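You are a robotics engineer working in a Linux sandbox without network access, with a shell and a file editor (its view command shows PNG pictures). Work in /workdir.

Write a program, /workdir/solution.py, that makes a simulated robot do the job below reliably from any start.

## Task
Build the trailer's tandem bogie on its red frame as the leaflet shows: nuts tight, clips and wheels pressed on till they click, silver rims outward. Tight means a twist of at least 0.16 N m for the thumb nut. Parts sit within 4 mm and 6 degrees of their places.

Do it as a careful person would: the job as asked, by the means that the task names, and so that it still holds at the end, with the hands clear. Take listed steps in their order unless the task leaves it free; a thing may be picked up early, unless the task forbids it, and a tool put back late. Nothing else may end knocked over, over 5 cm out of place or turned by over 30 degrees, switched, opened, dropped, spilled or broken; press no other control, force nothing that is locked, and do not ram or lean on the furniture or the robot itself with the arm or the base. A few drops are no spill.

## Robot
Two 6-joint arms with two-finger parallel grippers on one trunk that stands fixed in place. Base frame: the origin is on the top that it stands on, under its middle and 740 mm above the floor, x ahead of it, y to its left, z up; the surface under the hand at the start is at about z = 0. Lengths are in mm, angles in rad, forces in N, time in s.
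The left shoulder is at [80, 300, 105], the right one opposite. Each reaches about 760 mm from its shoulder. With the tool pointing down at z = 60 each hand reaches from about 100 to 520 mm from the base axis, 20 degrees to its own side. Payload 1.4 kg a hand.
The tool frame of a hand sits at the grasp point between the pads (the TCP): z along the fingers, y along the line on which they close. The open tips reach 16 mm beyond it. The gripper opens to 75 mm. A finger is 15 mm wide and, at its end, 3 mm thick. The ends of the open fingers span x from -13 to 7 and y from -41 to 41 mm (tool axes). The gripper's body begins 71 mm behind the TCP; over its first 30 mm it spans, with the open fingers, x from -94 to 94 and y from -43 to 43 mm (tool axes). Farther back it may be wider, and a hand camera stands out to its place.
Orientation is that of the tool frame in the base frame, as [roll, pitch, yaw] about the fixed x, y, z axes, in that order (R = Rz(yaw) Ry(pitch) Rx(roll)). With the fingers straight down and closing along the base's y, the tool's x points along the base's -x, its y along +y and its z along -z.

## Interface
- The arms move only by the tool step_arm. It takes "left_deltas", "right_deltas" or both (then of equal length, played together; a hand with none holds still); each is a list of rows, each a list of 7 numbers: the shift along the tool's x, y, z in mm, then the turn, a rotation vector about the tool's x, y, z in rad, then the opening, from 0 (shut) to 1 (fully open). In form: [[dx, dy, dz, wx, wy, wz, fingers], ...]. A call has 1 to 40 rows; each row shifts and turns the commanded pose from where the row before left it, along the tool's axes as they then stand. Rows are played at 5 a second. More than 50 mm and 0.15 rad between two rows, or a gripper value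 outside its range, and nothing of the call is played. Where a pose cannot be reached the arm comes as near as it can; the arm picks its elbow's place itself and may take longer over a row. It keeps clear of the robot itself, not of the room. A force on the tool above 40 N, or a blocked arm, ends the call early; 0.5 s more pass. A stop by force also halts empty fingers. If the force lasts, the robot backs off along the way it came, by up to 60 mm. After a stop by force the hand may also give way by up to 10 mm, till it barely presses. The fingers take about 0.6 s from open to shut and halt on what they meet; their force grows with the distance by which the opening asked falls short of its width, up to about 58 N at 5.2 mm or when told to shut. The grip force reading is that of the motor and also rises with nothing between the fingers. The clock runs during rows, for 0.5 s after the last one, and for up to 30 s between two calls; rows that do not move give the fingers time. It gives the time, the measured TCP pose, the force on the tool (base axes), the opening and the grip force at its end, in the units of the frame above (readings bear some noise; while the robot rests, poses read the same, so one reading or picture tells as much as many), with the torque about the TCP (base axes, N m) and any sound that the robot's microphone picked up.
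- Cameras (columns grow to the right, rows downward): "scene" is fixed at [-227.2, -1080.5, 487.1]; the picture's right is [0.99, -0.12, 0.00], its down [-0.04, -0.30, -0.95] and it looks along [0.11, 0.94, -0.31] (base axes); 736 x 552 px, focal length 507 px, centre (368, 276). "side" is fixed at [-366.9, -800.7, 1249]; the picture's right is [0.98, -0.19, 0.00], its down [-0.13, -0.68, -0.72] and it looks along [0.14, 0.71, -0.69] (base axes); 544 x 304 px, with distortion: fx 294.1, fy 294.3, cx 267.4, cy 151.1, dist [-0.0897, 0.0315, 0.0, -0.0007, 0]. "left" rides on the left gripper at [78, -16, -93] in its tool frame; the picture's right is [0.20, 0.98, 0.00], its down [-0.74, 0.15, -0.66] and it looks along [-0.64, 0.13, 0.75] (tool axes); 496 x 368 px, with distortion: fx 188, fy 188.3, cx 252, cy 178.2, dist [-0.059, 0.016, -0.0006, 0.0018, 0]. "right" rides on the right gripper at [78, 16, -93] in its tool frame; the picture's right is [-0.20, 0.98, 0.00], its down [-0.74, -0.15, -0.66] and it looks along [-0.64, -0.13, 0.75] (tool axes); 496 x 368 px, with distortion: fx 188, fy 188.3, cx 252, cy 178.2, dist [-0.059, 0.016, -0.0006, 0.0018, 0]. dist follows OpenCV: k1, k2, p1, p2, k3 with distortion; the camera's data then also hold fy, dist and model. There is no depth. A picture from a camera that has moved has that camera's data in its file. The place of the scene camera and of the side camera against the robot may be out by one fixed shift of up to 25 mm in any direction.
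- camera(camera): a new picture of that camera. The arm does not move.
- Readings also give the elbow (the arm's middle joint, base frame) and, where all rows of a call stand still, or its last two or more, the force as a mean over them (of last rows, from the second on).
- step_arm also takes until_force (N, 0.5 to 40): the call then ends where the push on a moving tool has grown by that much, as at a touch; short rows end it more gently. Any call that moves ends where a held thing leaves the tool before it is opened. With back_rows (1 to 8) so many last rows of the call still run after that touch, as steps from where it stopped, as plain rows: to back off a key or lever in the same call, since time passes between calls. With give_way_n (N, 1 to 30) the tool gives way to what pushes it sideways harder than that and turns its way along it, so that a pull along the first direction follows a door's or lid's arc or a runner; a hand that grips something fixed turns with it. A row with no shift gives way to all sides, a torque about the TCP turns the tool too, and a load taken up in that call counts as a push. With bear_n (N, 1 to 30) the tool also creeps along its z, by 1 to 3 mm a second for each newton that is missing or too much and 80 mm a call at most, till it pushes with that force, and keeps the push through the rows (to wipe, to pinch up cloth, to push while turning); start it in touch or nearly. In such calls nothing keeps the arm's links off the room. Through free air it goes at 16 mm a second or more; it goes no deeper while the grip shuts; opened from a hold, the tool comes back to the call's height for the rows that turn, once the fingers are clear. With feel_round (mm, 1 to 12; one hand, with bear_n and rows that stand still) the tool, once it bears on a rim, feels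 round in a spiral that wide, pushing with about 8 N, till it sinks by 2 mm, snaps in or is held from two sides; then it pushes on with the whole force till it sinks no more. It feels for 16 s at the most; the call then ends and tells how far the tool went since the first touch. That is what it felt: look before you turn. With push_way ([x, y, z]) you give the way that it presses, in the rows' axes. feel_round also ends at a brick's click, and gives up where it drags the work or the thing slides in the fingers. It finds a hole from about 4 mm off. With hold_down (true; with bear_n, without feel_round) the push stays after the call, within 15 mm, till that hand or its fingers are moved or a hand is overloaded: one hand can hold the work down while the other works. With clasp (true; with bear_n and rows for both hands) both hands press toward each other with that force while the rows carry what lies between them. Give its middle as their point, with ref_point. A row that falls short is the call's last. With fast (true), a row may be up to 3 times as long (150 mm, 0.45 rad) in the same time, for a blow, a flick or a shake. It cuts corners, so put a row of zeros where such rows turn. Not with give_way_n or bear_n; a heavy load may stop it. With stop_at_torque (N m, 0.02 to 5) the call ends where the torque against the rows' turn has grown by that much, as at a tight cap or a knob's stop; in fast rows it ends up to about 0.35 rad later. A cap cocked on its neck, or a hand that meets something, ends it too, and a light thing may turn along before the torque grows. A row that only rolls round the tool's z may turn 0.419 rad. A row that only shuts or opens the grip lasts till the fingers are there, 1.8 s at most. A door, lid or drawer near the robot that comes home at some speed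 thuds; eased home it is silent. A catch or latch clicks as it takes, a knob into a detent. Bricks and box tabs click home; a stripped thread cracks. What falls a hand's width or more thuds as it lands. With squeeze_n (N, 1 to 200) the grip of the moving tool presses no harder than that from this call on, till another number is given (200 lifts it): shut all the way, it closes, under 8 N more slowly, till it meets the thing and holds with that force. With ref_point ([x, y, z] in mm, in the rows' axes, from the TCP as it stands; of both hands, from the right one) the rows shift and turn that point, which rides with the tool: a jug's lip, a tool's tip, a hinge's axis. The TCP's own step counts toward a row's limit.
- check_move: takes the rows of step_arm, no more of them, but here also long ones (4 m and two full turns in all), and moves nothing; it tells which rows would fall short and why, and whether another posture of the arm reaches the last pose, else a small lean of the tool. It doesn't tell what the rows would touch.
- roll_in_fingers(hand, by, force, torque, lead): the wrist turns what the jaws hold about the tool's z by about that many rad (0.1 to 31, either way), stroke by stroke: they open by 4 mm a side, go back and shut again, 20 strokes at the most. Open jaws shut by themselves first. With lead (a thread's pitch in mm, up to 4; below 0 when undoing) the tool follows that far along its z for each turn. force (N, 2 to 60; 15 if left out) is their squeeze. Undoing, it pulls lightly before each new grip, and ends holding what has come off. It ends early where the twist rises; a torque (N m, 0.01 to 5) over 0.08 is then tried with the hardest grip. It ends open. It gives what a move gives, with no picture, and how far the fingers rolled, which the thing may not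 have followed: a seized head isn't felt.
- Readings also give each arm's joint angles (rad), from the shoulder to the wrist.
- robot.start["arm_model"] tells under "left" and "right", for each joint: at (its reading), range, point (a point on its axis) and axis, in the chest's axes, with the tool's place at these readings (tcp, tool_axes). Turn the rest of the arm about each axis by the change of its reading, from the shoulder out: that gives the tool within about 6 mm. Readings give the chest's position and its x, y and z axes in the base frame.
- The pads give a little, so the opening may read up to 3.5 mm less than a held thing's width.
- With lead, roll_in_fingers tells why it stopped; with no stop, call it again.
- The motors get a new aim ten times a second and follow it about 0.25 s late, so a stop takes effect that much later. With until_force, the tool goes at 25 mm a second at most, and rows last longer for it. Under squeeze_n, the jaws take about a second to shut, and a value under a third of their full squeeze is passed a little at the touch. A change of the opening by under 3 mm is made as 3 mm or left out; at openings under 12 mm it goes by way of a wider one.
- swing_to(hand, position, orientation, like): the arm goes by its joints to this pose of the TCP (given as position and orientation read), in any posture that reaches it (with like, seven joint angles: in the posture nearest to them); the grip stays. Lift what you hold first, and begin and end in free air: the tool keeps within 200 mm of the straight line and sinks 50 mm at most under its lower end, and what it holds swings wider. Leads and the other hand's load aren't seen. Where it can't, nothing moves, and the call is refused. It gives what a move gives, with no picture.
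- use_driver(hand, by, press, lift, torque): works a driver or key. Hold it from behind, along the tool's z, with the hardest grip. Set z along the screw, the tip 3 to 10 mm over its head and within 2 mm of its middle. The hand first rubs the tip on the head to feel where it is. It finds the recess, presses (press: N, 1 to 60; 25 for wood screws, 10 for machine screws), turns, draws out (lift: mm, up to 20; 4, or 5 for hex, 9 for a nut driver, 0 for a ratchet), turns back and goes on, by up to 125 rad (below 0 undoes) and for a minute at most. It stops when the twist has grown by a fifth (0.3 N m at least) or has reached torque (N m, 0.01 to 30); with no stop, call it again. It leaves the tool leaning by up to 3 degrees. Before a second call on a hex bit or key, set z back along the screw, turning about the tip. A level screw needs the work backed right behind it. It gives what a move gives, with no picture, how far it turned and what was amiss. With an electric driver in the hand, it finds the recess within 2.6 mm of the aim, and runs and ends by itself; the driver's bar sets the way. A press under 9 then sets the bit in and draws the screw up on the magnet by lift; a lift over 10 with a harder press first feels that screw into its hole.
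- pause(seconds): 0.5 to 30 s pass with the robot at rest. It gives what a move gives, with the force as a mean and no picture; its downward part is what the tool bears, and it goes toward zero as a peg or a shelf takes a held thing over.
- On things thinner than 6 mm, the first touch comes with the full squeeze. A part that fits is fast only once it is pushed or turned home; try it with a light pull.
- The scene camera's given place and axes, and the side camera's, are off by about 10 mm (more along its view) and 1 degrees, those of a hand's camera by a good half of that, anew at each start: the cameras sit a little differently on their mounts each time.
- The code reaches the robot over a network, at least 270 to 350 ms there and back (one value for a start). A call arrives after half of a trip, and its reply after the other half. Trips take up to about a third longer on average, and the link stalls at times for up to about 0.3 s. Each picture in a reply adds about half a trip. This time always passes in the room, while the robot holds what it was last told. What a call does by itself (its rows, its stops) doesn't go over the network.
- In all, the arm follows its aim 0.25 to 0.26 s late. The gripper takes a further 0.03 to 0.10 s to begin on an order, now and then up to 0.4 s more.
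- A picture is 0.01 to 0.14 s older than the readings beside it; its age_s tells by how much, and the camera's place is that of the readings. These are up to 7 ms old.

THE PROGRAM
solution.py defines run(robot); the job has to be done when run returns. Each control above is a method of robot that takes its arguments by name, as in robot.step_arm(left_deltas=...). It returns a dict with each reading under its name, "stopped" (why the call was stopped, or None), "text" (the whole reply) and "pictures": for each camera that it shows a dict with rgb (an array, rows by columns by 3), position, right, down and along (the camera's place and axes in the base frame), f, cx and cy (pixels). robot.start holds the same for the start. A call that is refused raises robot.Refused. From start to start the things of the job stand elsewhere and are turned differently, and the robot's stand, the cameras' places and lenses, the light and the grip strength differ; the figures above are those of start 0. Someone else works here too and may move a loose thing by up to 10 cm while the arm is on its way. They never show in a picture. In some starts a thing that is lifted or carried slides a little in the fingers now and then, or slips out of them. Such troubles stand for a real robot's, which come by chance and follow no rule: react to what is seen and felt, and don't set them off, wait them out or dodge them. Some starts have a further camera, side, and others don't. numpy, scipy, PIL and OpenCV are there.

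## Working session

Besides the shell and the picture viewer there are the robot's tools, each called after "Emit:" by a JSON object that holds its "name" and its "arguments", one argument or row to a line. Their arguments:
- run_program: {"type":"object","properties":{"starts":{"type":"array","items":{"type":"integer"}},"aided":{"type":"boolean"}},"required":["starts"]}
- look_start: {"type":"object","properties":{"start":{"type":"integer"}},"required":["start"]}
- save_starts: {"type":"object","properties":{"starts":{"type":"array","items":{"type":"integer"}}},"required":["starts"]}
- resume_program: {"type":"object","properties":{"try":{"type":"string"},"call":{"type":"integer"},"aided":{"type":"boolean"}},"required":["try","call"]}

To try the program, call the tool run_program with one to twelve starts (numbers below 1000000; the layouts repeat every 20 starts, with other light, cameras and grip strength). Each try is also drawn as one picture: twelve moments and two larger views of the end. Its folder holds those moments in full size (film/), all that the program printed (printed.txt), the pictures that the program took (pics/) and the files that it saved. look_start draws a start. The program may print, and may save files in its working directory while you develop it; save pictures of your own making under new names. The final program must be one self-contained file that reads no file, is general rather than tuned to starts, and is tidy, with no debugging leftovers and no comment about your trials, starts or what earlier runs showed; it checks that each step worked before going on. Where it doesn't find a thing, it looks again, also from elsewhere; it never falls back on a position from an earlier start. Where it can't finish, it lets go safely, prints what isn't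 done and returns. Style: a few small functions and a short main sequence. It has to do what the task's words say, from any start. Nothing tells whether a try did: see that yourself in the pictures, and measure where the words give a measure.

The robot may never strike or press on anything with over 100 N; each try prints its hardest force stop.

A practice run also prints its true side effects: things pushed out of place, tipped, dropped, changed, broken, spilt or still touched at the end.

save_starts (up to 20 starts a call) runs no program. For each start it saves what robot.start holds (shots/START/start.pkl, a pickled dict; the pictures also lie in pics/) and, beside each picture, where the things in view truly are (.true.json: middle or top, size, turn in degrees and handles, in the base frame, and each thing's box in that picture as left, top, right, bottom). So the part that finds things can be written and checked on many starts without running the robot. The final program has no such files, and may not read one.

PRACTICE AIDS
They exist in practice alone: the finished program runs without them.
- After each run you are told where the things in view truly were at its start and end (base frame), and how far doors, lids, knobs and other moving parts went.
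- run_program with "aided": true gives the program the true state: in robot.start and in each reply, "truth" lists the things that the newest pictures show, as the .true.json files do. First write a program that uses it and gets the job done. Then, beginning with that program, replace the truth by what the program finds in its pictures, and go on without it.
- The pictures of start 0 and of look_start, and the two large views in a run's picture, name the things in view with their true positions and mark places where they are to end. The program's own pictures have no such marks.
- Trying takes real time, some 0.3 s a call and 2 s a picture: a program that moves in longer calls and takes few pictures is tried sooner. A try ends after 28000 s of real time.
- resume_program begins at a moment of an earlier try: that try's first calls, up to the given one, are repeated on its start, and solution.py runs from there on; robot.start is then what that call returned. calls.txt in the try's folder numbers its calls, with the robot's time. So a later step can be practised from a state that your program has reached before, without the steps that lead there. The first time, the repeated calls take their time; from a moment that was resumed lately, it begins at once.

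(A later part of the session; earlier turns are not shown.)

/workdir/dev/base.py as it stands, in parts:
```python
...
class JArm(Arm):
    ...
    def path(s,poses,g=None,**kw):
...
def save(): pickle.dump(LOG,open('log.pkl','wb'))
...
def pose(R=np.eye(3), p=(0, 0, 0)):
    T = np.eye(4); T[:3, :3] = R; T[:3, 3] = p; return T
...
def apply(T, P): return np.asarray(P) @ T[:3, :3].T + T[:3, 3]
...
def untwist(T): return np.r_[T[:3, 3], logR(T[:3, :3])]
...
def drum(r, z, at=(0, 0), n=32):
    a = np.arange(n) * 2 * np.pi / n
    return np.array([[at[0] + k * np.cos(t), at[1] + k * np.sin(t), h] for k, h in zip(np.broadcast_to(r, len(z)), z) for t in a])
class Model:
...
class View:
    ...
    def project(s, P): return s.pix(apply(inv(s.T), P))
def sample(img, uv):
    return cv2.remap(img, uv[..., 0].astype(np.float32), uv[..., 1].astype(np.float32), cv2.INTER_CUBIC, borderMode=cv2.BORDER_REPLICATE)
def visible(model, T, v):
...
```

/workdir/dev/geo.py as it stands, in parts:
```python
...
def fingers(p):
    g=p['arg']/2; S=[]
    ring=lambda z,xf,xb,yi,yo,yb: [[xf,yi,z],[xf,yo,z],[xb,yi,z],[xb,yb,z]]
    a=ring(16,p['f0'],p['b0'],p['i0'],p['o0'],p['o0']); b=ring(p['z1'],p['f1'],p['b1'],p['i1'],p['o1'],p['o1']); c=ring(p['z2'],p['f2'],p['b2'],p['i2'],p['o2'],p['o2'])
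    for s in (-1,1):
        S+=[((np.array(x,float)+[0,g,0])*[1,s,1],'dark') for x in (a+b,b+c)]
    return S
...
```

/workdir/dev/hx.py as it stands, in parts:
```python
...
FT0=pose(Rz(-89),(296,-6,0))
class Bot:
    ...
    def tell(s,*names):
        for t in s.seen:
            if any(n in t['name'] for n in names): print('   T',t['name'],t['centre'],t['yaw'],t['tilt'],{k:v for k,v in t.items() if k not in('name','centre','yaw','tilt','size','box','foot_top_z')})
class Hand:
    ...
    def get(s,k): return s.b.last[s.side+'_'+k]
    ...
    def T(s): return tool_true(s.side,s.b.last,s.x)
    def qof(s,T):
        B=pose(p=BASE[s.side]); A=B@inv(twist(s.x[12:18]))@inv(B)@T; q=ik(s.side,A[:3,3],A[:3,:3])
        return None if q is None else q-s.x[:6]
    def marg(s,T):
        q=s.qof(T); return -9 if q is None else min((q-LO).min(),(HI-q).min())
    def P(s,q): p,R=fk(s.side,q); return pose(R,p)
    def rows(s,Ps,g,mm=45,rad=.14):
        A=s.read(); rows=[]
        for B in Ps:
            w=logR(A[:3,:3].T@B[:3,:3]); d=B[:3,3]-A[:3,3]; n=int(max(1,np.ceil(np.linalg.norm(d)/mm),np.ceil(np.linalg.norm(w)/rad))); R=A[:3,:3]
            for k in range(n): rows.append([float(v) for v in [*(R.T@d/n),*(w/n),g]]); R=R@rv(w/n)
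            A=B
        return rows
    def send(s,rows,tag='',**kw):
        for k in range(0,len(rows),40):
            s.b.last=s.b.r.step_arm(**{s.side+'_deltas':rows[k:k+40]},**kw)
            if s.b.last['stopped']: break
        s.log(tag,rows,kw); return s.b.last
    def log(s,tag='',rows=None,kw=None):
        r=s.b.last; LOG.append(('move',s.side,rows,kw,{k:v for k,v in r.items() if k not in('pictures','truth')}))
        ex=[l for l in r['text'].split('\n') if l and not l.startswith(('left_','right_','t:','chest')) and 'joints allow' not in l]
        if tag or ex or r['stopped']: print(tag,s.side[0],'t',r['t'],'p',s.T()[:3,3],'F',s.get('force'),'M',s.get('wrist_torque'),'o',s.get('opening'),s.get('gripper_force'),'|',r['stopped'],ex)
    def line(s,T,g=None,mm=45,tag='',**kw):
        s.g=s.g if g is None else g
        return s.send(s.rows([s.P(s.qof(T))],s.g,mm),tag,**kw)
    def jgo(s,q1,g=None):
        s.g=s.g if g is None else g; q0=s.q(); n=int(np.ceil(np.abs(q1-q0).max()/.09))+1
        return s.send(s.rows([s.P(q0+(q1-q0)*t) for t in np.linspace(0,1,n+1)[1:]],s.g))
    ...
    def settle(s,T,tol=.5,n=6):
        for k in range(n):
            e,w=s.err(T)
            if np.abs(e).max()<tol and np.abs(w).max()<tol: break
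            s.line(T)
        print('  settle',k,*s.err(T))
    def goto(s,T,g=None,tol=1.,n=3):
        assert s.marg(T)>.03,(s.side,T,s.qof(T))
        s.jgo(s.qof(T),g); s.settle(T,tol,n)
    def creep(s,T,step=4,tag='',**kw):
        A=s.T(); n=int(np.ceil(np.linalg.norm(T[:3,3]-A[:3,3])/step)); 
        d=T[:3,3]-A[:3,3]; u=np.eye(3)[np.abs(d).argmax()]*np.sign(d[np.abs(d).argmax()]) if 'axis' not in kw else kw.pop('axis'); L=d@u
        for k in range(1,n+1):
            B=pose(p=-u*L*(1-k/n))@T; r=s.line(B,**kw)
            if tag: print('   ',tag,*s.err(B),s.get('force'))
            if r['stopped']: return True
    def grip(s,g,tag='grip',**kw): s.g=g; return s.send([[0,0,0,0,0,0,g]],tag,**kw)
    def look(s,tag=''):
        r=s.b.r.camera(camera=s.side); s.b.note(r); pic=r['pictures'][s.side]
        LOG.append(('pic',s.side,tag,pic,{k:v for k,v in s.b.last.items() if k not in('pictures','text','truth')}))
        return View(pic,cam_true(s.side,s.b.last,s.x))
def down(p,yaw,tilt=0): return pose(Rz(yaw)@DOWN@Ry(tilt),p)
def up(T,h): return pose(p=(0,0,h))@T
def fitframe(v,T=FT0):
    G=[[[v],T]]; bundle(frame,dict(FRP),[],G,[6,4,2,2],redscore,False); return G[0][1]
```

View /workdir/dev/v.png

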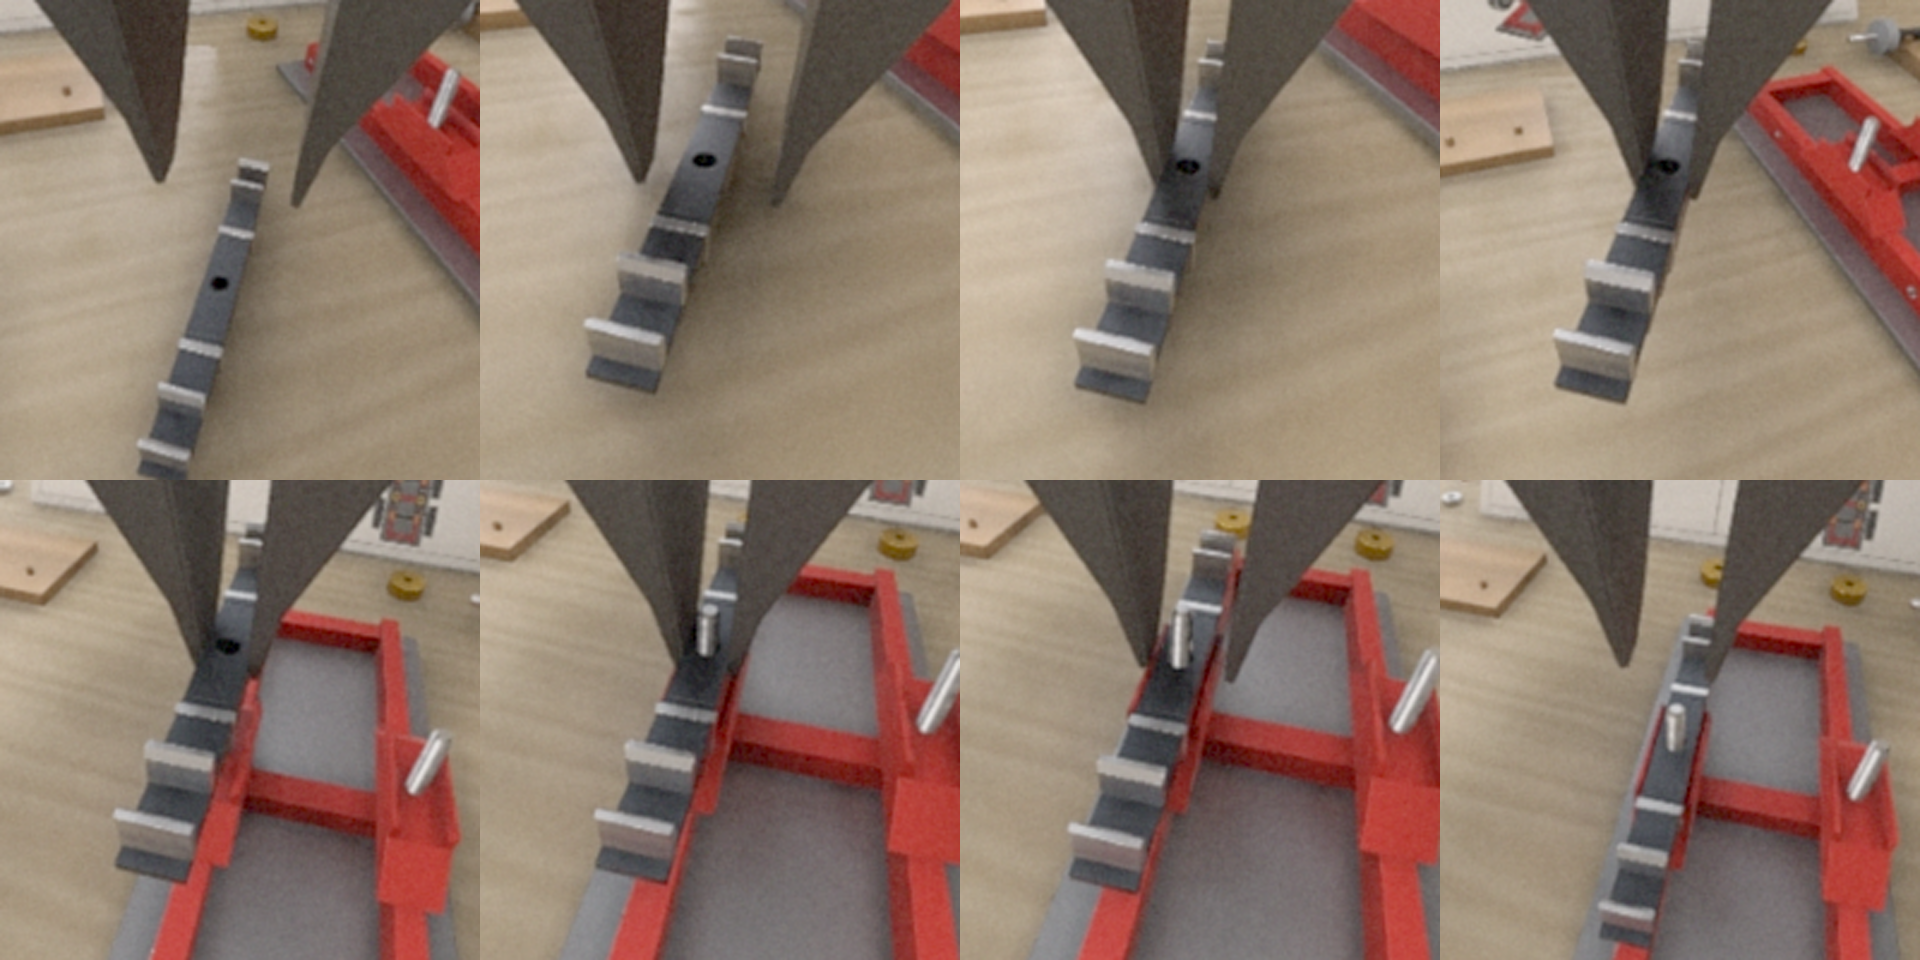

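```bash
cd /workdir; cat >> dev/hx.py <<'E'
SPP=dict(w=7,n=4,h=12,l0=27.5,l1=37,l2=48,l3=64,b0=24,b1=27.5,fy=52.4,fw=7,fi=5.75,fo=8.25,fc=20,ft=7.2,fh=22.4,r=3.6)
def washer(p): return [(drum(p['R'],(0,p['h'])),'steel'),(drum(p['r'],(p['h']-.1,p['h']+.05),n=16),'hole')]
def clip(p): return [(box((-7,7),(-12,12),(0,15)),'orange')]
AXP=dict(d0=47,d1=60,b=5,R=16,r=3,e=85)
def wheel(p): return [(drum([p['R']-3,p['R'],p['R'],p['R']-3],(-13,-10,10,13))[:,[2,0,1]],'dark')]
MOD={'spring':(spring,SPP),'washer':(washer,dict(R=9,h=8,r=3.5)),'nut':(washer,dict(R=12.5,h=11,r=3)),'clip':(clip,{}),'axle':(axle,AXP),'wheel':(wheel,dict(R=43))}
FINP=pickle.load(open('/workdir/dev/fin.pkl','rb'))
def locate(H,v,kind,T,rng=12):
    make,p=MOD[kind]; m=Model(make(p)); v.cover=[(Model(fingers({**FINP,'arg':H.get('opening')})),H.T())]
    i,rim,uv,n,L=visible(m,T,v); best=[]
    for dx in np.arange(-rng,rng+.1,1):
        for dy in np.arange(-rng,rng+.1,1):
            u=v.project(apply(pose(p=(dx,dy,0))@T,m.P[i]))[:,None]
            g=np.linalg.norm(sample(v.rgb,u+n[:,None])-sample(v.rgb,u-n[:,None]),axis=2)[:,0]
            best.append(((np.sqrt(g)*L).sum(),dx,dy))
    _,dx,dy=max(best); print('  locate',kind,dx,dy); return pose(p=(dx,dy,0))@T
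def truthof(b,name,near):
    c=[t for t in b.seen if name in t['name']]
    return min(c,key=lambda t:np.linalg.norm(np.array(t['centre'])-near)) if c else None
def pick(H,kind,p,pyaw,yaw,tilt,z,g,hover=45,**kw):
    G=down((p[0],p[1],z),yaw,tilt)
    H.goto(up(G,hover),g); v=H.look('pre '+kind); T=locate(H,v,kind,pose(Rz(pyaw),p)); G[:2,3]=T[:2,3]
    H.creep(G,12); H.settle(G,.7,4); H.look('at '+kind); H.grip(0,**kw); H.line(up(G,hover+20),tag='lift'); return G
def inhand(H,name,S,dz):
    H.look('hover '+name); A=H.T(); t=truthof(H.b,name,A[:3,3]); d=np.array(t['centre'])-A[:3,3]; print('  inhand',name,d,t['yaw'],t['tilt']); return pose(p=(-d[0],-d[1],0))@S
E
cat > solution.py <<'E'
import sys; sys.path.insert(0,'/workdir/dev')
from hx import *
def run(robot):
    b=Bot(robot); L,R=b.L,b.R
    L.line(up(L.T(),40))
    L.jgo(SURVEY[0])
    pick(L,'spring',(484,436,0),146,56,-15,19,.5)
    L.jgo(SURVEY[0])
    S=down(apply(FT0,(34,0,40+19)),1,-15)
    L.goto(up(S,36),tol=.4,n=6); S=inhand(L,'spring',S,0); L.settle(up(S,36),.4)
    L.creep(up(S,3),3,until_force=12); L.look('in'); b.tell('spring')
    L.grip(.3); L.line(up(S,80)); L.look('after'); b.tell('spring','frame')
    for p,yaw,tilt,sx in (((536,302,0),0,-25,34),((412,546,0),35,-15,-34)):
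        L.jgo(SURVEY[0])
        pick(L,'washer',p,0,yaw,tilt,18,.5)
        L.jgo(SURVEY[0])
        S=down(apply(FT0,(sx,0,52+18)),1,tilt)
        L.goto(up(S,24),tol=.4,n=6); S=inhand(L,'washer',S,0); L.settle(up(S,24),.4)
        L.creep(up(S,3),3,tag='d',until_force=12); L.look('in'); b.tell('washer')
        L.grip(.35); L.line(up(S,70)); L.look('after'); b.tell('washer','frame')
    save()
E
```

```text
(no output)
```

Emit:
{"name": "resume_program", "arguments": {
  "try": "008_start0",
  "call": 40,
  "aided": true
}}

```text
start 0: the program ran to its end; ended at 218 s after 135 calls; force stops 0; side effects: none; picture: runs/009_start0/film.png
truly, at the start (base frame, mm): bogie frame middle [296.0, -6.0, 35.0], turned -89.0 degrees; leaf spring middle [484.0, 436.0, 11.0], turned 146.0 degrees; clamp washer middle [536.0, 302.0, 4.0], turned 71.0 degrees; leaf spring middle [263.0, 142.0, 11.0], turned 58.0 degrees; clamp washer middle [412.0, 546.0, 4.0], turned 48.0 degrees; axle middle [236.0, -311.0, 16.0], turned -2.0 degrees; axle middle [444.0, -175.0, 23.0], turned -95.0 degrees; thumb nut middle [477.0, 40.0, 6.0], turned -29.0 degrees; thumb nut middle [482.0, -54.0, 6.0], turned 23.0 degrees; trailer wheel middle [243.0, 324.0, 50.0], turned -96.0 degrees; trailer wheel middle [259.0, -117.0, 50.0], turned -105.0 degrees; trailer wheel middle [237.0, 267.0, 50.0], turned -96.0 degrees; trailer wheel middle [244.0, -173.0, 50.0], turned -105.0 degrees; axle clip middle [316.0, 315.0, 7.0], turned -34.0 degrees; axle clip middle [223.0, 420.0, 7.0], turned -148.0 degrees; axle clip middle [598.0, 330.0, 7.0], turned 138.0 degrees
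truly, at the end (base frame, mm): bogie frame middle [296.0, -6.0, 35.0], turned -89.0 degrees; leaf spring middle [297.0, -40.0, 51.0], turned 92.0 degrees; clamp washer middle [296.0, -40.0, 56.0], turned 72.0 degrees; leaf spring middle [295.0, 28.0, 51.0], turned 91.0 degrees; axle middle [236.0, -311.0, 16.0], turned -2.0 degrees; axle middle [444.0, -175.0, 23.0], turned -95.0 degrees; thumb nut middle [477.0, 40.0, 6.0], turned -29.0 degrees; thumb nut middle [482.0, -54.0, 6.0], turned 23.0 degrees; trailer wheel middle [243.0, 324.0, 50.0], turned -96.0 degrees; trailer wheel middle [259.0, -117.0, 50.0], turned -105.0 degrees; trailer wheel middle [237.0, 267.0, 50.0], turned -96.0 degrees; trailer wheel middle [244.0, -173.0, 50.0], turned -105.0 degrees; axle clip middle [316.0, 315.0, 7.0], turned -34.0 degrees; axle clip middle [223.0, 420.0, 7.0], turned -148.0 degrees; axle clip middle [598.0, 330.0, 7.0], turned 138.0 degrees; model toolbox middle [235.0, -438.0, 16.0], turned -90.0 degrees
35.0] -89.0 0 {}
   T leaf spring [297.0, -40.0, 51.0] 92.0 0 {}
   T leaf spring [295.0, 28.0, 51.0] 91.0 0 {}
  settle 2 [ 1.37  0.07 -0.99] [-0.13  0.13  0.09]
  locate washer 8.0 1.0
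  settle 3 [-0.52  0.65  1.46] [ 0.03 -0.56  0.15]
grip l t 130.4 p [543.9  305.65  19.22] F [-5.9, 0.9, 3.6] M [0.06, 0.05, 0.0] o 15.4 58.0 | None []
lift l t 131.6 p [545.4  302.54  67.53] F [-8.3, -0.3, -1.6] M [0.03, -0.07, 0.03] o 15.4 58.0 | None []
  settle 5 [ 0.46  1.1  -2.57] [ 0.36 -0.02  0.23]
  inhand washer [ -5.06  -1.1  -12.43] 72.0 0
  settle 5 [ 0.46 -1.59  1.22] [-0.39 -0.1  -0.09]
    d [ 0.87 -1.07  1.5 ] [-0.29 -0.1  -0.04] [0.6, -0.7, 1.3]
    d [-0.48 -0.44 -0.29] [ 0.06  0.09 -0.14] [-0.8, 0.1, 1.2]
    d [-1.55  0.67 -1.78] [0.22 0.21 0.06] [-0.3, -0.5, 1.4]
    d [-0.35  0.57  0.41] [0.21 0.21 0.12] [0.2, 2.5, -0.3]
    d [ 0.57 -0.64  3.12] [-0.24 -0.1  -0.01] [0.5, -2.3, 3.7]
    d [ 0.34 -0.57 -1.31] [-0.23 -0.1  -0.01] [0.4, -4.0, 1.8]
    d [ 0.76  0.07 -0.72] [-0.34 -0.1   0.05] [-0.2, -0.5, 1.1]
    d [ 0.28  0.33 -0.09] [0.06 0.09 0.04] [-0.4, 0.9, -0.1]
   T clamp washer [297.0, -40.0, 61.0] 72.0 1 {}
grip l t 162.7 p [301.94 -38.45  72.6 ] F [-0.9, 1.9, 0.0] M [-0.03, 0.04, -0.03] o 26.4 0.1 | None []
   T bogie frame [296.0, -6.0, 35.0] -89.0 0 {}
   T clamp washer [296.0, -40.0, 56.0] 72.0 0 {}
  settle 2 [1.33 3.18 1.54] [ 0.08 -0.11  0.41]
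  locate washer 9.0 5.0
  settle 3 [-0.14  1.07  3.22] [ 0.49 -0.38 -0.  ]
grip l t 185.6 p [420.88 553.97  21.19] F [-3.7, -0.9, 8.5] M [0.02, 0.09, -0.03] o 0.0 39.7 | None []
lift l t 187.0 p [418.13 546.45  56.35] F [-5.3, -2.8, -1.3] M [0.07, 0.0, -0.06] o 0.0 38.9 | None []
  settle 5 [ 0.64  0.14 -0.53] [ 0.17 -0.03  0.16]
  inhand washer [ -0.04 -68.13 -37.47] 72.0 0
  settle 5 [-0.23  0.32 -0.06] [ 0.07  0.05 -0.15]
    d [ 1.38 -1.94  1.99] [-0.49 -0.49  0.28] [1.7, -1.0, 1.2]
    d [-0.29 -0.66  0.44] [-0.35 -0.14  0.06] [-0.4, -0.2, 1.2]
    d [ 0.42 -0.04  1.55] [-0.24 -0.14  0.15] [-0.1, -0.8, 3.1]
    d [-1.25  0.29 -0.46] [-0.13 -0.07  0.01] [0.7, 0.5, 1.2]
    d [ 0.17 -0.27  0.44] [-0.13 -0.07  0.01] [-0.4, 0.6, 1.7]
    d [ 0.69 -0.03  1.05] [-0.03 -0.07 -0.07] [-0.2, -0.2, 1.6]
    d [0.01 0.44 0.31] [0.23 0.34 0.02] [0.3, 0.5, 1.5]
   T clamp washer [296.0, -40.0, 56.0] 72.0 0 {}
grip l t 215.8 p [295.46  96.1   72.7 ] F [0.0, 1.0, 0.4] M [-0.01, 0.02, -0.02] o 26.0 0.1 | None []
   T bogie frame [296.0, -6.0, 35.0] -89.0 0 {}
   T clamp washer [296.0, -40.0, 56.0] 72.0 0 {}
```

```bash
cd /workdir; sed -i "s/if l and not l.startswith/if l.strip() and not l.startswith/; s/if tag or ex or r\['stopped'\]:/if tag or ex or r['stopped']:/" dev/hx.py; cat > dev/show.py <<'E'
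import sys,pickle,cv2,numpy as np
# show.py run scale cols x0,y0,x1,y1 [idx...]
L=[e for e in pickle.load(open(f'/workdir/runs/{sys.argv[1]}/log.pkl','rb')) if e[0]=='pic']
sc=float(sys.argv[2]); cols=int(sys.argv[3]); x0,y0,x1,y1=map(int,sys.argv[4].split(',')); idx=[int(a) for a in sys.argv[5:]] or range(len(L)); ims=[]
for k in idx:
    e=L[k]; im=(255*(e[3]['rgb'][::-1,::-1,::-1]/255.)**.7).astype(np.uint8)[y0:y1,x0:x1]
    im=cv2.resize(im,None,fx=sc,fy=sc,interpolation=cv2.INTER_CUBIC); cv2.putText(im,f'{k} {e[1][0]} {e[2]}',(3,14),0,.5,(0,255,0),1); ims.append(im)
h,w=ims[0].shape[:2]; o=np.zeros((h*((len(ims)+cols-1)//cols),w*cols,3),np.uint8)
for k,i in enumerate(ims): o[k//cols*h:k//cols*h+h,k%cols*w:k%cols*w+w]=i
cv2.imwrite('/workdir/dev/v.png',o)
E
python dev/show.py 009_start0 2.6 5 170,140,310,280 5 6 7 8 9 10 11 12; head -12 runs/009_start0/printed.txt; grep -n camera runs/009_start0/calls.txt | tail -8
```

```text
  settle 2 [2.65 1.2  0.56] [ 0.17 -0.34  0.12]
  locate spring 5.0 3.0
  settle 3 [-0.64  0.29  1.74] [ 0.15 -0.27 -0.04]
grip l t 70.7 p [486.76 440.19  20.58] F [1.7, 0.1, 7.1] M [-0.07, 0.16, 0.07] o 13.2 58.4 | None []
lift l t 72.0 p [488.77 438.61  66.79] F [-6.7, -0.6, -2.6] M [0.08, -0.02, -0.03] o 13.2 57.9 | None []
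  settle 5 [-0.54  1.39 -3.26] [ 0.45  0.26 -0.18]
  inhand spring [-3.05 -0.39 -4.74] 92.0 0
  settle 5 [-0.13 -0.63  0.77] [-0.2  -0.17 -0.11]
   T leaf spring [297.0, -40.0, 58.0] 92.0 1 {}
   T leaf spring [295.0, 28.0, 51.0] 91.0 0 {}
grip l t 107.4 p [299.43 -40.98  63.51] F [1.4, -0.7, 1.2] M [0.0, 0.05, -0.02] o 23.1 0.0 | None []
   T bogie frame [296.0, -6.0, 35.0] -89.0 0 {}
115:115 145.8 s camera
130:130 161.2 s camera
133:133 164.3 s camera
139:139 175.1 s camera
148:148 184.2 s camera
159:159 201.0 s camera
172:172 214.4 s camera
175:175 217.5 s camera
```

View /workdir/dev/v.png

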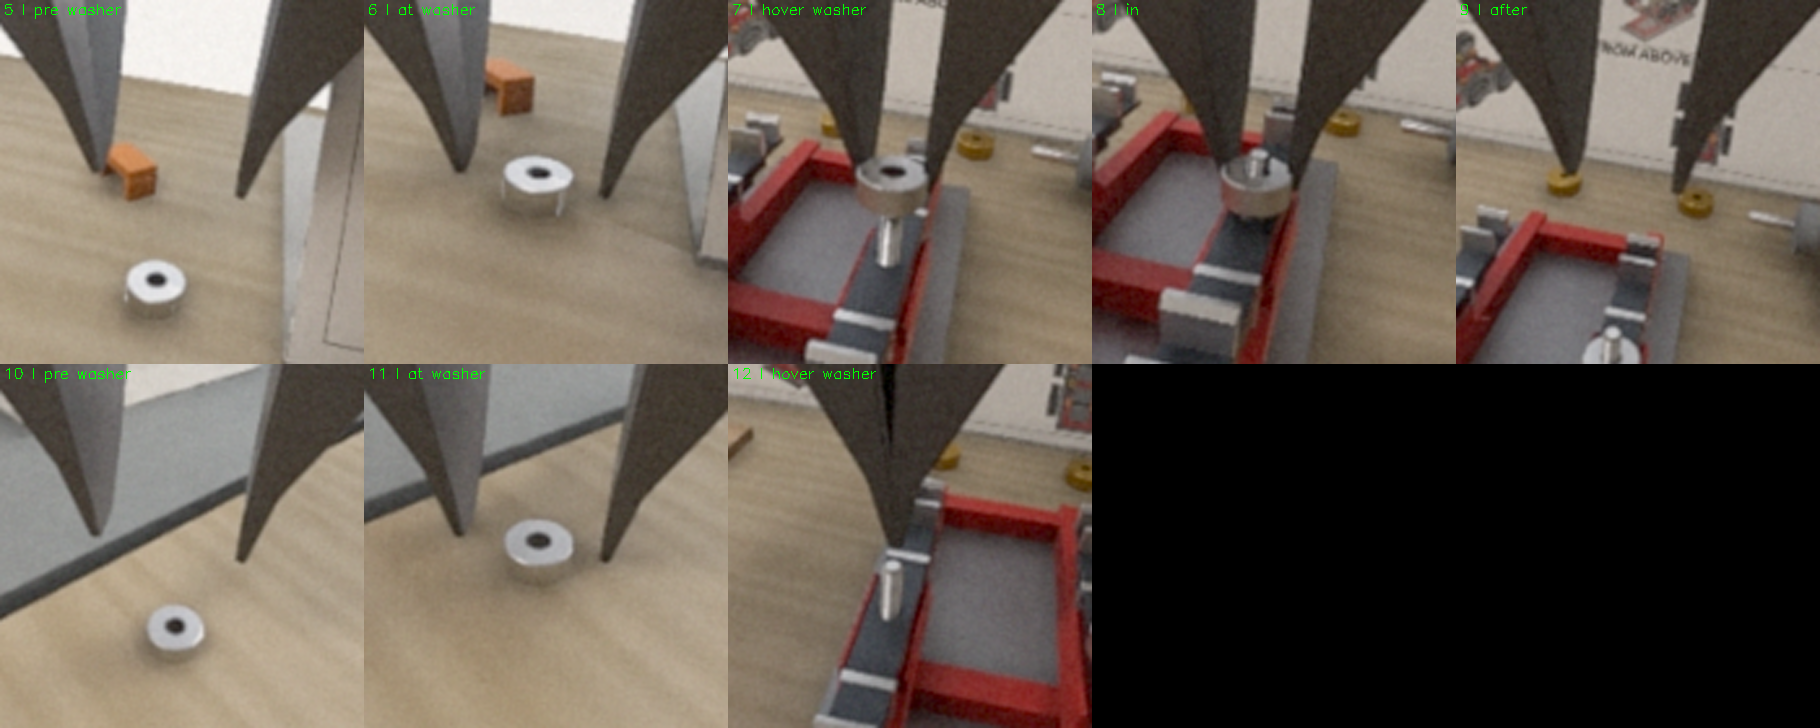

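```bash
cd /workdir; cat >> dev/hx.py <<'E'
def pad(p,yaw,tilt,zp=12): return down(p,yaw,tilt)@pose(p=(-1,0,-zp))
def pick(H,kind,p,pyaw,yaw,tilt,z,g,hover=45,**kw):
    G=pad((p[0],p[1],z),yaw,tilt)
    H.goto(up(G,hover),g); v=H.look('pre '+kind); T=locate(H,v,kind,pose(Rz(pyaw),p)); G=pad((*T[:2,3],z),yaw,tilt)
    H.creep(G,12); H.settle(G,.7,4); H.look('at '+kind); H.grip(0,**kw); H.line(up(G,hover+20),tag='lift'); return G
def inhand(H,name,S,aim):
    H.look('hover '+name); A=H.T(); t=truthof(H.b,name,A[:3,3]); d=np.array(t['centre'])-A[:3,3]; print('  inhand',name,d,t['yaw'],t['tilt']); return pose(S[:3,:3],np.array(aim)-d)
E
cat > solution.py <<'E'
import sys; sys.path.insert(0,'/workdir/dev')
from hx import *
def run(robot):
    b=Bot(robot); L,R=b.L,b.R
    for p,yaw,tilt,sx in (((412,546,3),35,-15,-34),):
        L.jgo(SURVEY[0])
        pick(L,'washer',p,0,yaw,tilt,9,.5)
        L.jgo(SURVEY[0])
        aim=apply(FT0,(sx,0,56)); S=pad(aim+[0,0,2],1,tilt)
        L.goto(up(S,24),tol=.4,n=6); S=inhand(L,'washer',S,aim); L.settle(up(S,24),.4)
        L.creep(up(S,3),3,until_force=12); L.look('in'); b.tell('washer')
        L.grip(.35); L.line(up(S,70)); L.look('after'); b.tell('washer','frame')
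    pick(L,'nut',(477,40,0),0,-35,-25,7,.55)
    L.jgo(SURVEY[0])
    aim=apply(FT0,(-34,0,65.5)); S=pad(aim+[0,0,2],-35,-25)
    L.goto(up(S,24),tol=.4,n=6); S=inhand(L,'nut',S,aim); L.settle(up(S,16),.4)
    L.look('over'); b.tell('nut')
    L.creep(up(S,0),2,tag='d',until_force=8); L.look('in'); b.tell('nut')
    L.grip(.5); L.look('open'); b.tell('nut'); L.line(up(S,50)); L.look('after'); b.tell('nut','frame')
    save()
E
```

```text
(no output)
```

Emit:
{"name": "resume_program", "arguments": {
  "try": "009_start0",
  "call": 133,
  "aided": true
}}

```text
start 0: the program ran to its end; ended at 267 s after 86 calls; force stops 0; side effects: none; picture: runs/010_start0/film.png
truly, at the start (base frame, mm): bogie frame middle [296.0, -6.0, 35.0], turned -89.0 degrees; leaf spring middle [484.0, 436.0, 11.0], turned 146.0 degrees; clamp washer middle [536.0, 302.0, 4.0], turned 71.0 degrees; leaf spring middle [263.0, 142.0, 11.0], turned 58.0 degrees; clamp washer middle [412.0, 546.0, 4.0], turned 48.0 degrees; axle middle [236.0, -311.0, 16.0], turned -2.0 degrees; axle middle [444.0, -175.0, 23.0], turned -95.0 degrees; thumb nut middle [477.0, 40.0, 6.0], turned -29.0 degrees; thumb nut middle [482.0, -54.0, 6.0], turned 23.0 degrees; trailer wheel middle [243.0, 324.0, 50.0], turned -96.0 degrees; trailer wheel middle [259.0, -117.0, 50.0], turned -105.0 degrees; trailer wheel middle [237.0, 267.0, 50.0], turned -96.0 degrees; trailer wheel middle [244.0, -173.0, 50.0], turned -105.0 degrees; axle clip middle [316.0, 315.0, 7.0], turned -34.0 degrees; axle clip middle [223.0, 420.0, 7.0], turned -148.0 degrees; axle clip middle [598.0, 330.0, 7.0], turned 138.0 degrees
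truly, at the end (base frame, mm): bogie frame middle [296.0, -6.0, 35.0], turned -88.0 degrees; leaf spring middle [297.0, -39.0, 51.0], turned 92.0 degrees; clamp washer middle [296.0, -40.0, 56.0], turned 72.0 degrees; leaf spring middle [294.0, 28.0, 51.0], turned 92.0 degrees; clamp washer middle [296.0, 29.0, 56.0], turned 21.0 degrees; axle middle [236.0, -311.0, 16.0], turned -2.0 degrees; axle middle [444.0, -175.0, 23.0], turned -95.0 degrees; thumb nut middle [295.0, 28.0, 71.0], turned -24.0 degrees; thumb nut middle [482.0, -54.0, 6.0], turned 23.0 degrees; trailer wheel middle [243.0, 324.0, 50.0], turned -96.0 degrees; trailer wheel middle [259.0, -117.0, 50.0], turned -105.0 degrees; trailer wheel middle [237.0, 267.0, 50.0], turned -96.0 degrees; trailer wheel middle [244.0, -173.0, 50.0], turned -105.0 degrees; axle clip middle [223.0, 420.0, 7.0], turned -148.0 degrees; axle clip middle [598.0, 330.0, 7.0], turned 138.0 degrees; model toolbox middle [235.0, -438.0, 16.0], turned -90.0 degrees
  settle 2 [-0.34  1.07  1.06] [-0.09  0.13  0.29]
  locate washer 6.0 2.0
  settle 3 [-0.72 -0.14  1.35] [0.11 0.15 0.34]
grip l t 185.6 p [416.32 547.95  22.04] F [-0.4, 0.8, 6.7] M [-0.09, 0.11, -0.02] o 16.3 57.6 | None []
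lift l t 187.1 p [415.98 543.72  59.96] F [-2.5, -0.5, -2.7] M [0.02, 0.0, -0.01] o 16.3 57.4 | None []
  settle 5 [ 0.18  0.92 -1.56] [ 0.27  0.2  -0.03]
  inhand washer [ -0.45  -0.88 -12.29] 20.0 0
  settle 5 [ 0.2  -1.13  0.45] [-0.16 -0.16 -0.18]
   T clamp washer [296.0, -40.0, 56.0] 72.0 0 {}
   T clamp washer [296.0, 28.0, 56.0] 21.0 1 {}
grip l t 216.9 p [295.25  28.49  68.19] F [-0.8, 0.0, 0.1] M [0.01, 0.02, 0.01] o 25.7 0.1 | None []
   T bogie frame [296.0, -6.0, 35.0] -89.0 0 {}
   T clamp washer [296.0, -40.0, 56.0] 72.0 0 {}
   T clamp washer [296.0, 28.0, 56.0] 21.0 0 {}
  settle 2 [ 1.18 -0.96 -0.51] [-0.05 -0.05 -0.23]
  locate nut 2.0 -1.0
  settle 2 [ 0.65 -0.33 -0.66] [-0.15 -0.12 -0.08]
grip l t 234.0 p [476.34  41.25  17.64] F [-3.0, 1.1, 0.5] M [0.0, -0.04, -0.01] o 23.5 58.5 | None []
lift l t 235.4 p [469.84  44.76  60.77] F [-1.0, 0.6, -2.2] M [-0.02, -0.05, -0.02] o 23.5 57.3 | None []
  settle 5 [ 0.63 -0.76  0.53] [-0.1  -0.23 -0.01]
  inhand nut [  1.38  -1.63 -14.33] -24.0 1
  settle 5 [-0.13 -0.19 -2.23] [ 0.19  0.05 -0.18]
   T thumb nut [295.0, 28.0, 79.0] -25.0 1 {}
   T thumb nut [482.0, -54.0, 6.0] 23.0 0 {}
    d [-0.33 -0.58  1.96] [ 0.11  0.11 -0.05] [-1.0, 0.2, -1.3]
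    d [ 1.68 -2.01  4.37] [-0.3  -0.23  0.08] [1.6, -1.5, 0.6]
    d [ 0.81 -0.09  0.58] [-0.19 -0.17  0.11] [1.1, -2.2, 2.1]
    d [-0.36  0.27  0.12] [-0.26 -0.26 -0.01] [1.5, -2.9, 0.5]
    d [-0.06  0.47  1.8 ] [-0.26 -0.26 -0.01] [0.4, -1.5, 2.6]
    d [-0.25 -0.01  3.55] [-0.21 -0.29 -0.1 ] [0.2, -0.5, 4.2]
    d [0.24 0.28 5.33] [-0.26 -0.27 -0.01] [-1.2, 0.8, 6.8]
   T thumb nut [295.0, 28.0, 71.0] -24.0 0 {}
   T thumb nut [482.0, -54.0, 6.0] 23.0 0 {}
grip l t 264.8 p [293.98  29.8   85.65] F [-0.8, -0.6, 0.2] M [-0.01, 0.01, 0.02] o 37.4 0.1 | None []
   T thumb nut [295.0, 28.0, 71.0] -24.0 0 {}
   T thumb nut [482.0, -54.0, 6.0] 23.0 0 {}
   T bogie frame [296.0, -6.0, 35.0] -88.0 0 {}
   T thumb nut [295.0, 28.0, 71.0] -24.0 0 {}
   T thumb nut [482.0, -54.0, 6.0] 23.0 0 {}
```

```bash
cd /workdir; sed -i "s/if tag or ex or r\['stopped'\]: print/ex=[l for l in ex if l]\n        if tag or ex or r['stopped']: print/" dev/hx.py; tail -3 runs/010_start0/calls.txt; cat > solution.py <<'E'
import sys; sys.path.insert(0,'/workdir/dev')
from hx import *
def run(robot):
    b=Bot(robot); L,R=b.L,b.R
    v=L.look(); F=fitframe(v); print('frame',untwist(inv(FT0)@F)*[1,1,1,57,57,57])
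    S=down(apply(F,(-34,0,71+12)),-35,0)
    L.goto(up(S,20),.48); L.creep(S,5); L.settle(S,.5)
    L.look('at'); b.tell('nut','frame')
    for k in range(4):
        b.last=robot.roll_in_fingers(hand='left',by=6.28 if k<2 else 20,force=15,torque=.22,lead=1.); L.log('roll'); print(b.last.keys()) if k==0 else 0
        L.look('rolled'); b.tell('nut','frame')
    save()
E
```

```text
217 265.2 s camera
218 266.4 s step_arm
219 266.7 s camera
```

Emit:
{"name": "resume_program", "arguments": {
  "try": "010_start0",
  "call": 219,
  "aided": true
}}

```text
start 0: the program ran to its end; ended at 395 s after 22 calls; force stops 0; side effects: bg frame is still touched; bg nut0 is still touched; picture: runs/011_start0/film.png
truly, at the start (base frame, mm): bogie frame middle [296.0, -6.0, 35.0], turned -89.0 degrees; leaf spring middle [484.0, 436.0, 11.0], turned 146.0 degrees; clamp washer middle [536.0, 302.0, 4.0], turned 71.0 degrees; leaf spring middle [263.0, 142.0, 11.0], turned 58.0 degrees; clamp washer middle [412.0, 546.0, 4.0], turned 48.0 degrees; axle middle [236.0, -311.0, 16.0], turned -2.0 degrees; axle middle [444.0, -175.0, 23.0], turned -95.0 degrees; thumb nut middle [477.0, 40.0, 6.0], turned -29.0 degrees; thumb nut middle [482.0, -54.0, 6.0], turned 23.0 degrees; trailer wheel middle [243.0, 324.0, 50.0], turned -96.0 degrees; trailer wheel middle [259.0, -117.0, 50.0], turned -105.0 degrees; trailer wheel middle [237.0, 267.0, 50.0], turned -96.0 degrees; trailer wheel middle [244.0, -173.0, 50.0], turned -105.0 degrees; axle clip middle [316.0, 315.0, 7.0], turned -34.0 degrees; axle clip middle [223.0, 420.0, 7.0], turned -148.0 degrees; axle clip middle [598.0, 330.0, 7.0], turned 138.0 degrees
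truly, at the end (base frame, mm): bogie frame middle [296.0, -6.0, 35.0], turned -89.0 degrees; leaf spring middle [297.0, -40.0, 51.0], turned 92.0 degrees; clamp washer middle [296.0, -40.0, 56.0], turned 72.0 degrees; leaf spring middle [295.0, 28.0, 51.0], turned 91.0 degrees; clamp washer middle [296.0, 28.0, 56.0], turned 17.0 degrees; axle middle [236.0, -311.0, 16.0], turned -2.0 degrees; axle middle [444.0, -175.0, 23.0], turned -95.0 degrees; thumb nut middle [295.0, 28.0, 71.0], turned -152.0 degrees; thumb nut middle [482.0, -54.0, 6.0], turned 23.0 degrees; trailer wheel middle [243.0, 324.0, 50.0], turned -96.0 degrees; trailer wheel middle [259.0, -117.0, 50.0], turned -105.0 degrees; trailer wheel middle [237.0, 267.0, 50.0], turned -96.0 degrees; trailer wheel middle [244.0, -173.0, 50.0], turned -105.0 degrees; axle clip middle [223.0, 420.0, 7.0], turned -148.0 degrees; wheel cradle middle [251.0, -145.0, 11.0], turned -105.0 degrees; model toolbox middle [235.0, -438.0, 16.0], turned -90.0 degrees
frame [-0.72  0.77  0.14  0.03 -0.13  0.09]
  settle 1 [ 0.43 -0.56 -0.23] [ 0.15 -0.2   0.11]
  settle 5 [-1.3   1.18 -0.95] [0.34 0.29 0.01]
   T bogie frame [296.0, -6.0, 35.0] -89.0 0 {}
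   T thumb nut [295.0, 28.0, 71.0] -28.0 0 {}
   T thumb nut [482.0, -54.0, 6.0] 23.0 0 {}
roll l t 319.5 p [297.6   28.91  77.31] F [0.6, -1.8, -0.3] M [-0.03, -0.03, 0.01] o 24.2 11.8 | the arm has no room for the strokes ['fingers rolled: 2.147', 'strokes: 5', 'stopped: the arm has no room for the strokes']
dict_keys(['stopped', 'text', 't', 'left_position', 'left_orientation', 'left_force', 'left_wrist_torque', 'left_opening', 'left_gripper_force', 'left_joint angles', 'left_elbow', 'right_position', 'right_orientation', 'right_force', 'right_wrist_torque', 'right_opening', 'right_gripper_force', 'right_joint angles', 'right_elbow', 'chest position', 'chest axes', 'fingers rolled', 'strokes', 'truth', 'pictures'])
   T bogie frame [296.0, -6.0, 35.0] -89.0 0 {}
   T thumb nut [295.0, 28.0, 71.0] -149.0 0 {}
   T thumb nut [482.0, -54.0, 6.0] 23.0 0 {}
roll l t 344.4 p [292.83  27.04  70.81] F [0.7, -1.6, 0.0] M [0.0, 0.08, 0.06] o 22.7 14.6 | the arm has no room for the strokes ['fingers rolled: 0.052', 'strokes: 3', 'stopped: the arm has no room for the strokes']
   T bogie frame [296.0, -6.0, 35.0] -89.0 0 {}
   T thumb nut [295.0, 28.0, 71.0] -151.0 0 {}
   T thumb nut [482.0, -54.0, 6.0] 23.0 0 {}
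roll l t 370.2 p [289.01  27.17  65.03] F [0.0, 0.4, -0.3] M [-0.01, 0.07, -0.04] o 22.2 9.1 | the arm has no room for the strokes ['fingers rolled: 0.052', 'strokes: 3', 'stopped: the arm has no room for the strokes']
   T bogie frame [296.0, -6.0, 35.0] -89.0 0 {}
   T thumb nut [295.0, 28.0, 71.0] -151.0 0 {}
   T thumb nut [482.0, -54.0, 6.0] 23.0 0 {}
roll l t 394.8 p [285.17  27.1   59.76] F [0.9, -0.5, -0.4] M [0.07, 0.06, -0.01] o 21.6 15.5 | the arm has no room for the strokes ['fingers rolled: 0.052', 'strokes: 3', 'stopped: the arm has no room for the strokes']
   T bogie frame [296.0, -6.0, 35.0] -89.0 0 {}
   T thumb nut [295.0, 28.0, 71.0] -152.0 0 {}
   T thumb nut [482.0, -54.0, 6.0] 23.0 0 {}
```

```bash
cd /workdir
python - <<'E'
import sys; sys.path.insert(0,'dev')
from hx import *
class R: start=pickle.load(open('shots/0/start.pkl','rb'))
b=Bot(R)
for H in (b.L,b.R):
  for sx in (-34,34):
    print(H.side,sx,[y for y in range(-180,180,10) if H.marg(down(apply(FT0,(sx,0,83)),y,0))>.06])
E
cat > solution.py <<'E'
import sys; sys.path.insert(0,'/workdir/dev')
from hx import *
def arc(H,S,a0,a1,dz=0,**kw):
    n=int(np.ceil(abs(a1-a0)/7.5))
    Ps=[H.P(H.qof(down(S+[0,0,dz*t],a0+(a1-a0)*t))) for t in np.linspace(0,1,n+1)[1:]]
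    return H.send(H.rows(Ps,H.g),**kw)
def run(robot):
    b=Bot(robot); L,R=b.L,b.R
    v=L.look(); F=fitframe(v); print('frame',untwist(inv(FT0)@F)*[1,1,1,57,57,57])
    S=apply(F,(-34,0,71+12)); a0,a1=10,-130
    L.goto(up(down(S,a0),20),.5); L.creep(down(S,a0),5)
    for k in range(7):
        L.settle(down(S,a0),.8,3)
        L.grip(0,squeeze_n=15); arc(L,S,a0,a1,-.4,tag='turn',stop_at_torque=.25); L.grip(.5,tag=''); v=L.look('rolled'); b.tell('nut','frame')
        S[2]=truthof(b,'nut',S)['centre'][2]+12
        arc(L,S,a1,a0)
    save()
E
```

```text
left -34 [-170, -160, -150, -140, -130, -120, -110, -100, -90, -80, -70, -60, -50, -40, -30, -20, -10, 0, 10, 20, 30, 40, 50, 60, 70]
left 34 [-170, -160, -150, -140, -130, -120, -110, -100, -90, -80, -70, -60, -50, -40, -30, -20, -10, 0, 10, 20, 30, 40, 50, 60]
right -34 [-70, -60, -50, -40, -30, -20, -10, 0, 10, 20, 30, 40, 50, 60, 70, 80, 90, 100, 110, 120, 130, 140, 150, 160]
right 34 [-70, -60, -50, -40, -30, -20, -10, 0, 10, 20, 30, 40, 50, 60, 70, 80, 90, 100, 110, 120, 130, 140, 150, 160]
```

Emit:
{"name": "resume_program", "arguments": {
  "try": "010_start0",
  "call": 219,
  "aided": true
}}

```text
start 0: the program ran to its end; ended at 383 s after 56 calls; force stops 0; side effects: none; picture: runs/012_start0/film.png
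truly, at the start (base frame, mm): bogie frame middle [296.0, -6.0, 35.0], turned -89.0 degrees; leaf spring middle [484.0, 436.0, 11.0], turned 146.0 degrees; clamp washer middle [536.0, 302.0, 4.0], turned 71.0 degrees; leaf spring middle [263.0, 142.0, 11.0], turned 58.0 degrees; clamp washer middle [412.0, 546.0, 4.0], turned 48.0 degrees; axle middle [236.0, -311.0, 16.0], turned -2.0 degrees; axle middle [444.0, -175.0, 23.0], turned -95.0 degrees; thumb nut middle [477.0, 40.0, 6.0], turned -29.0 degrees; thumb nut middle [482.0, -54.0, 6.0], turned 23.0 degrees; trailer wheel middle [243.0, 324.0, 50.0], turned -96.0 degrees; trailer wheel middle [259.0, -117.0, 50.0], turned -105.0 degrees; trailer wheel middle [237.0, 267.0, 50.0], turned -96.0 degrees; trailer wheel middle [244.0, -173.0, 50.0], turned -105.0 degrees; axle clip middle [316.0, 315.0, 7.0], turned -34.0 degrees; axle clip middle [223.0, 420.0, 7.0], turned -148.0 degrees; axle clip middle [598.0, 330.0, 7.0], turned 138.0 degrees
truly, at the end (base frame, mm): bogie frame middle [296.0, -6.0, 35.0], turned -89.0 degrees; leaf spring middle [297.0, -40.0, 51.0], turned 92.0 degrees; leaf spring middle [295.0, 28.0, 51.0], turned 91.0 degrees; clamp washer middle [296.0, 28.0, 56.0], turned 17.0 degrees; axle middle [236.0, -311.0, 16.0], turned -2.0 degrees; axle middle [444.0, -175.0, 23.0], turned -95.0 degrees; thumb nut middle [295.0, 28.0, 69.0], turned 82.0 degrees; thumb nut middle [482.0, -54.0, 6.0], turned 23.0 degrees; trailer wheel middle [243.0, 324.0, 50.0], turned -96.0 degrees; trailer wheel middle [259.0, -117.0, 50.0], turned -105.0 degrees; trailer wheel middle [237.0, 267.0, 50.0], turned -96.0 degrees; trailer wheel middle [244.0, -173.0, 50.0], turned -105.0 degrees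; axle clip middle [223.0, 420.0, 7.0], turned -148.0 degrees; model toolbox middle [235.0, -438.0, 16.0], turned -90.0 degrees; tail lamp middle [242.0, -500.0, 20.0], turned -90.0 degrees; wheel cradle middle [251.0, -145.0, 11.0], turned -105.0 degrees
 [296.0, -6.0, 35.0] -89.0 0 {}
   T thumb nut [295.0, 28.0, 71.0] -165.0 0 {}
   T thumb nut [482.0, -54.0, 6.0] 23.0 0 {}
  settle 1 [ 0.16  0.06 -0.61] [ 0.24 -0.03  0.19]
grip l t 293.2 p [296.31  29.17  82.39] F [2.0, -2.8, 1.1] M [0.04, 0.01, -0.04] o 24.2 15.4 | None []
turn l t 297.9 p [295.68  28.58  81.82] F [-0.9, -0.3, -0.2] M [0.05, 0.03, 0.06] o 24.0 15.2 | None []
   T bogie frame [296.0, -6.0, 35.0] -89.0 0 {}
   T thumb nut [295.0, 28.0, 71.0] 58.0 0 {}
   T thumb nut [482.0, -54.0, 6.0] 23.0 0 {}
  settle 2 [-0.44  0.12  0.72] [-0.22  0.17  0.08]
grip l t 309.7 p [295.51  28.83  83.72] F [2.3, -1.8, 0.9] M [0.07, -0.03, -0.04] o 24.2 12.9 | None []
turn l t 314.4 p [295.29  27.61  82.9 ] F [2.3, -2.8, 2.1] M [-0.05, -0.06, 0.05] o 24.2 13.0 | None []
   T bogie frame [296.0, -6.0, 35.0] -89.0 0 {}
   T thumb nut [295.0, 28.0, 70.0] -80.0 0 {}
   T thumb nut [482.0, -54.0, 6.0] 23.0 0 {}
  settle 1 [ 0.16 -0.12  0.24] [-0.01 -0.31 -0.11]
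grip l t 324.0 p [296.01  29.39  81.77] F [-1.0, -0.5, 0.3] M [-0.05, -0.04, -0.06] o 24.2 11.6 | None []
turn l t 328.7 p [295.31  27.35  81.41] F [1.4, -4.1, 1.5] M [-0.04, -0.13, 0.08] o 24.2 11.8 | None []
   T bogie frame [296.0, -6.0, 35.0] -89.0 0 {}
   T thumb nut [295.0, 28.0, 70.0] 141.0 0 {}
   T thumb nut [482.0, -54.0, 6.0] 23.0 0 {}
  settle 2 [ 0.26  0.09 -0.63] [ 0.04 -0.19  0.3 ]
grip l t 340.8 p [296.21  28.8   81.46] F [1.7, -0.6, 0.2] M [0.02, -0.03, 0.0] o 24.2 10.9 | None []
turn l t 345.4 p [294.89  27.12  81.11] F [1.1, -4.5, 1.7] M [0.01, 0.03, 0.07] o 24.2 11.7 | None []
   T bogie frame [296.0, -6.0, 35.0] -89.0 0 {}
   T thumb nut [295.0, 28.0, 70.0] 2.0 0 {}
   T thumb nut [482.0, -54.0, 6.0] 23.0 0 {}
  settle 2 [ 0.36  0.57 -0.51] [ 0.01 -0.08  0.3 ]
grip l t 357.1 p [295.92  28.98  81.91] F [0.6, -0.9, -0.6] M [0.0, 0.01, 0.03] o 24.0 10.3 | None []
turn l t 361.8 p [294.91  27.45  81.34] F [1.5, -2.7, 1.2] M [-0.02, 0.0, 0.09] o 24.0 9.6 | None []
   T bogie frame [296.0, -6.0, 35.0] -89.0 0 {}
   T thumb nut [295.0, 28.0, 69.0] -138.0 0 {}
   T thumb nut [482.0, -54.0, 6.0] 23.0 0 {}
  settle 1 [ 0.38  0.29 -0.21] [ 0.11 -0.06 -0.1 ]
grip l t 371.4 p [296.12  28.92  80.37] F [2.0, -0.7, -0.4] M [0.02, 0.02, -0.01] o 23.3 14.2 | None []
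turn l t 376.0 p [295.22  27.68  79.87] F [1.5, -2.6, 1.0] M [-0.1, -0.08, 0.09] o 23.3 13.6 | None []
   T bogie frame [296.0, -6.0, 35.0] -89.0 0 {}
   T thumb nut [295.0, 28.0, 69.0] 82.0 0 {}
   T thumb nut [482.0, -54.0, 6.0] 23.0 0 {}
```

```bash
cd /workdir; tail -1 runs/012_start0/calls.txt; cat >> dev/hx.py <<'E'
def arc(H,S,a0,a1,dz=0,step=7.5,tilt=0,**kw):
    n=int(np.ceil(abs(a1-a0)/step))
    Ps=[H.P(H.qof(down(S+[0,0,dz*t],a0+(a1-a0)*t,tilt))) for t in np.linspace(0,1,n+1)[1:]]
    return H.send(H.rows(Ps,H.g),**kw)
def yawof(H): R=H.T()[:3,:3]; return np.degrees(np.arctan2(-R[0,1],R[1,1]))
E
cat > solution.py <<'E'
import sys; sys.path.insert(0,'/workdir/dev')
from hx import *
def run(robot):
    b=Bot(robot); L,R=b.L,b.R
    S=apply(FT0,(-34,0,69+12)); a0,a1=40,-140
    for k in range(9):
        arc(L,S,yawof(L),a0); L.settle(down(S,a0),.8,3)
        L.grip(0,squeeze_n=15,tag=''); r=arc(L,S,a0,a1,-.5,tag='turn',stop_at_torque=.2); print('yaw',yawof(L))
        if r['stopped']: break
        L.grip(.5,tag=''); S[2]-=.5
    v=L.look('rolled'); b.tell('nut','frame')
    save()
E
```

```text
275 382.4 s step_arm
```

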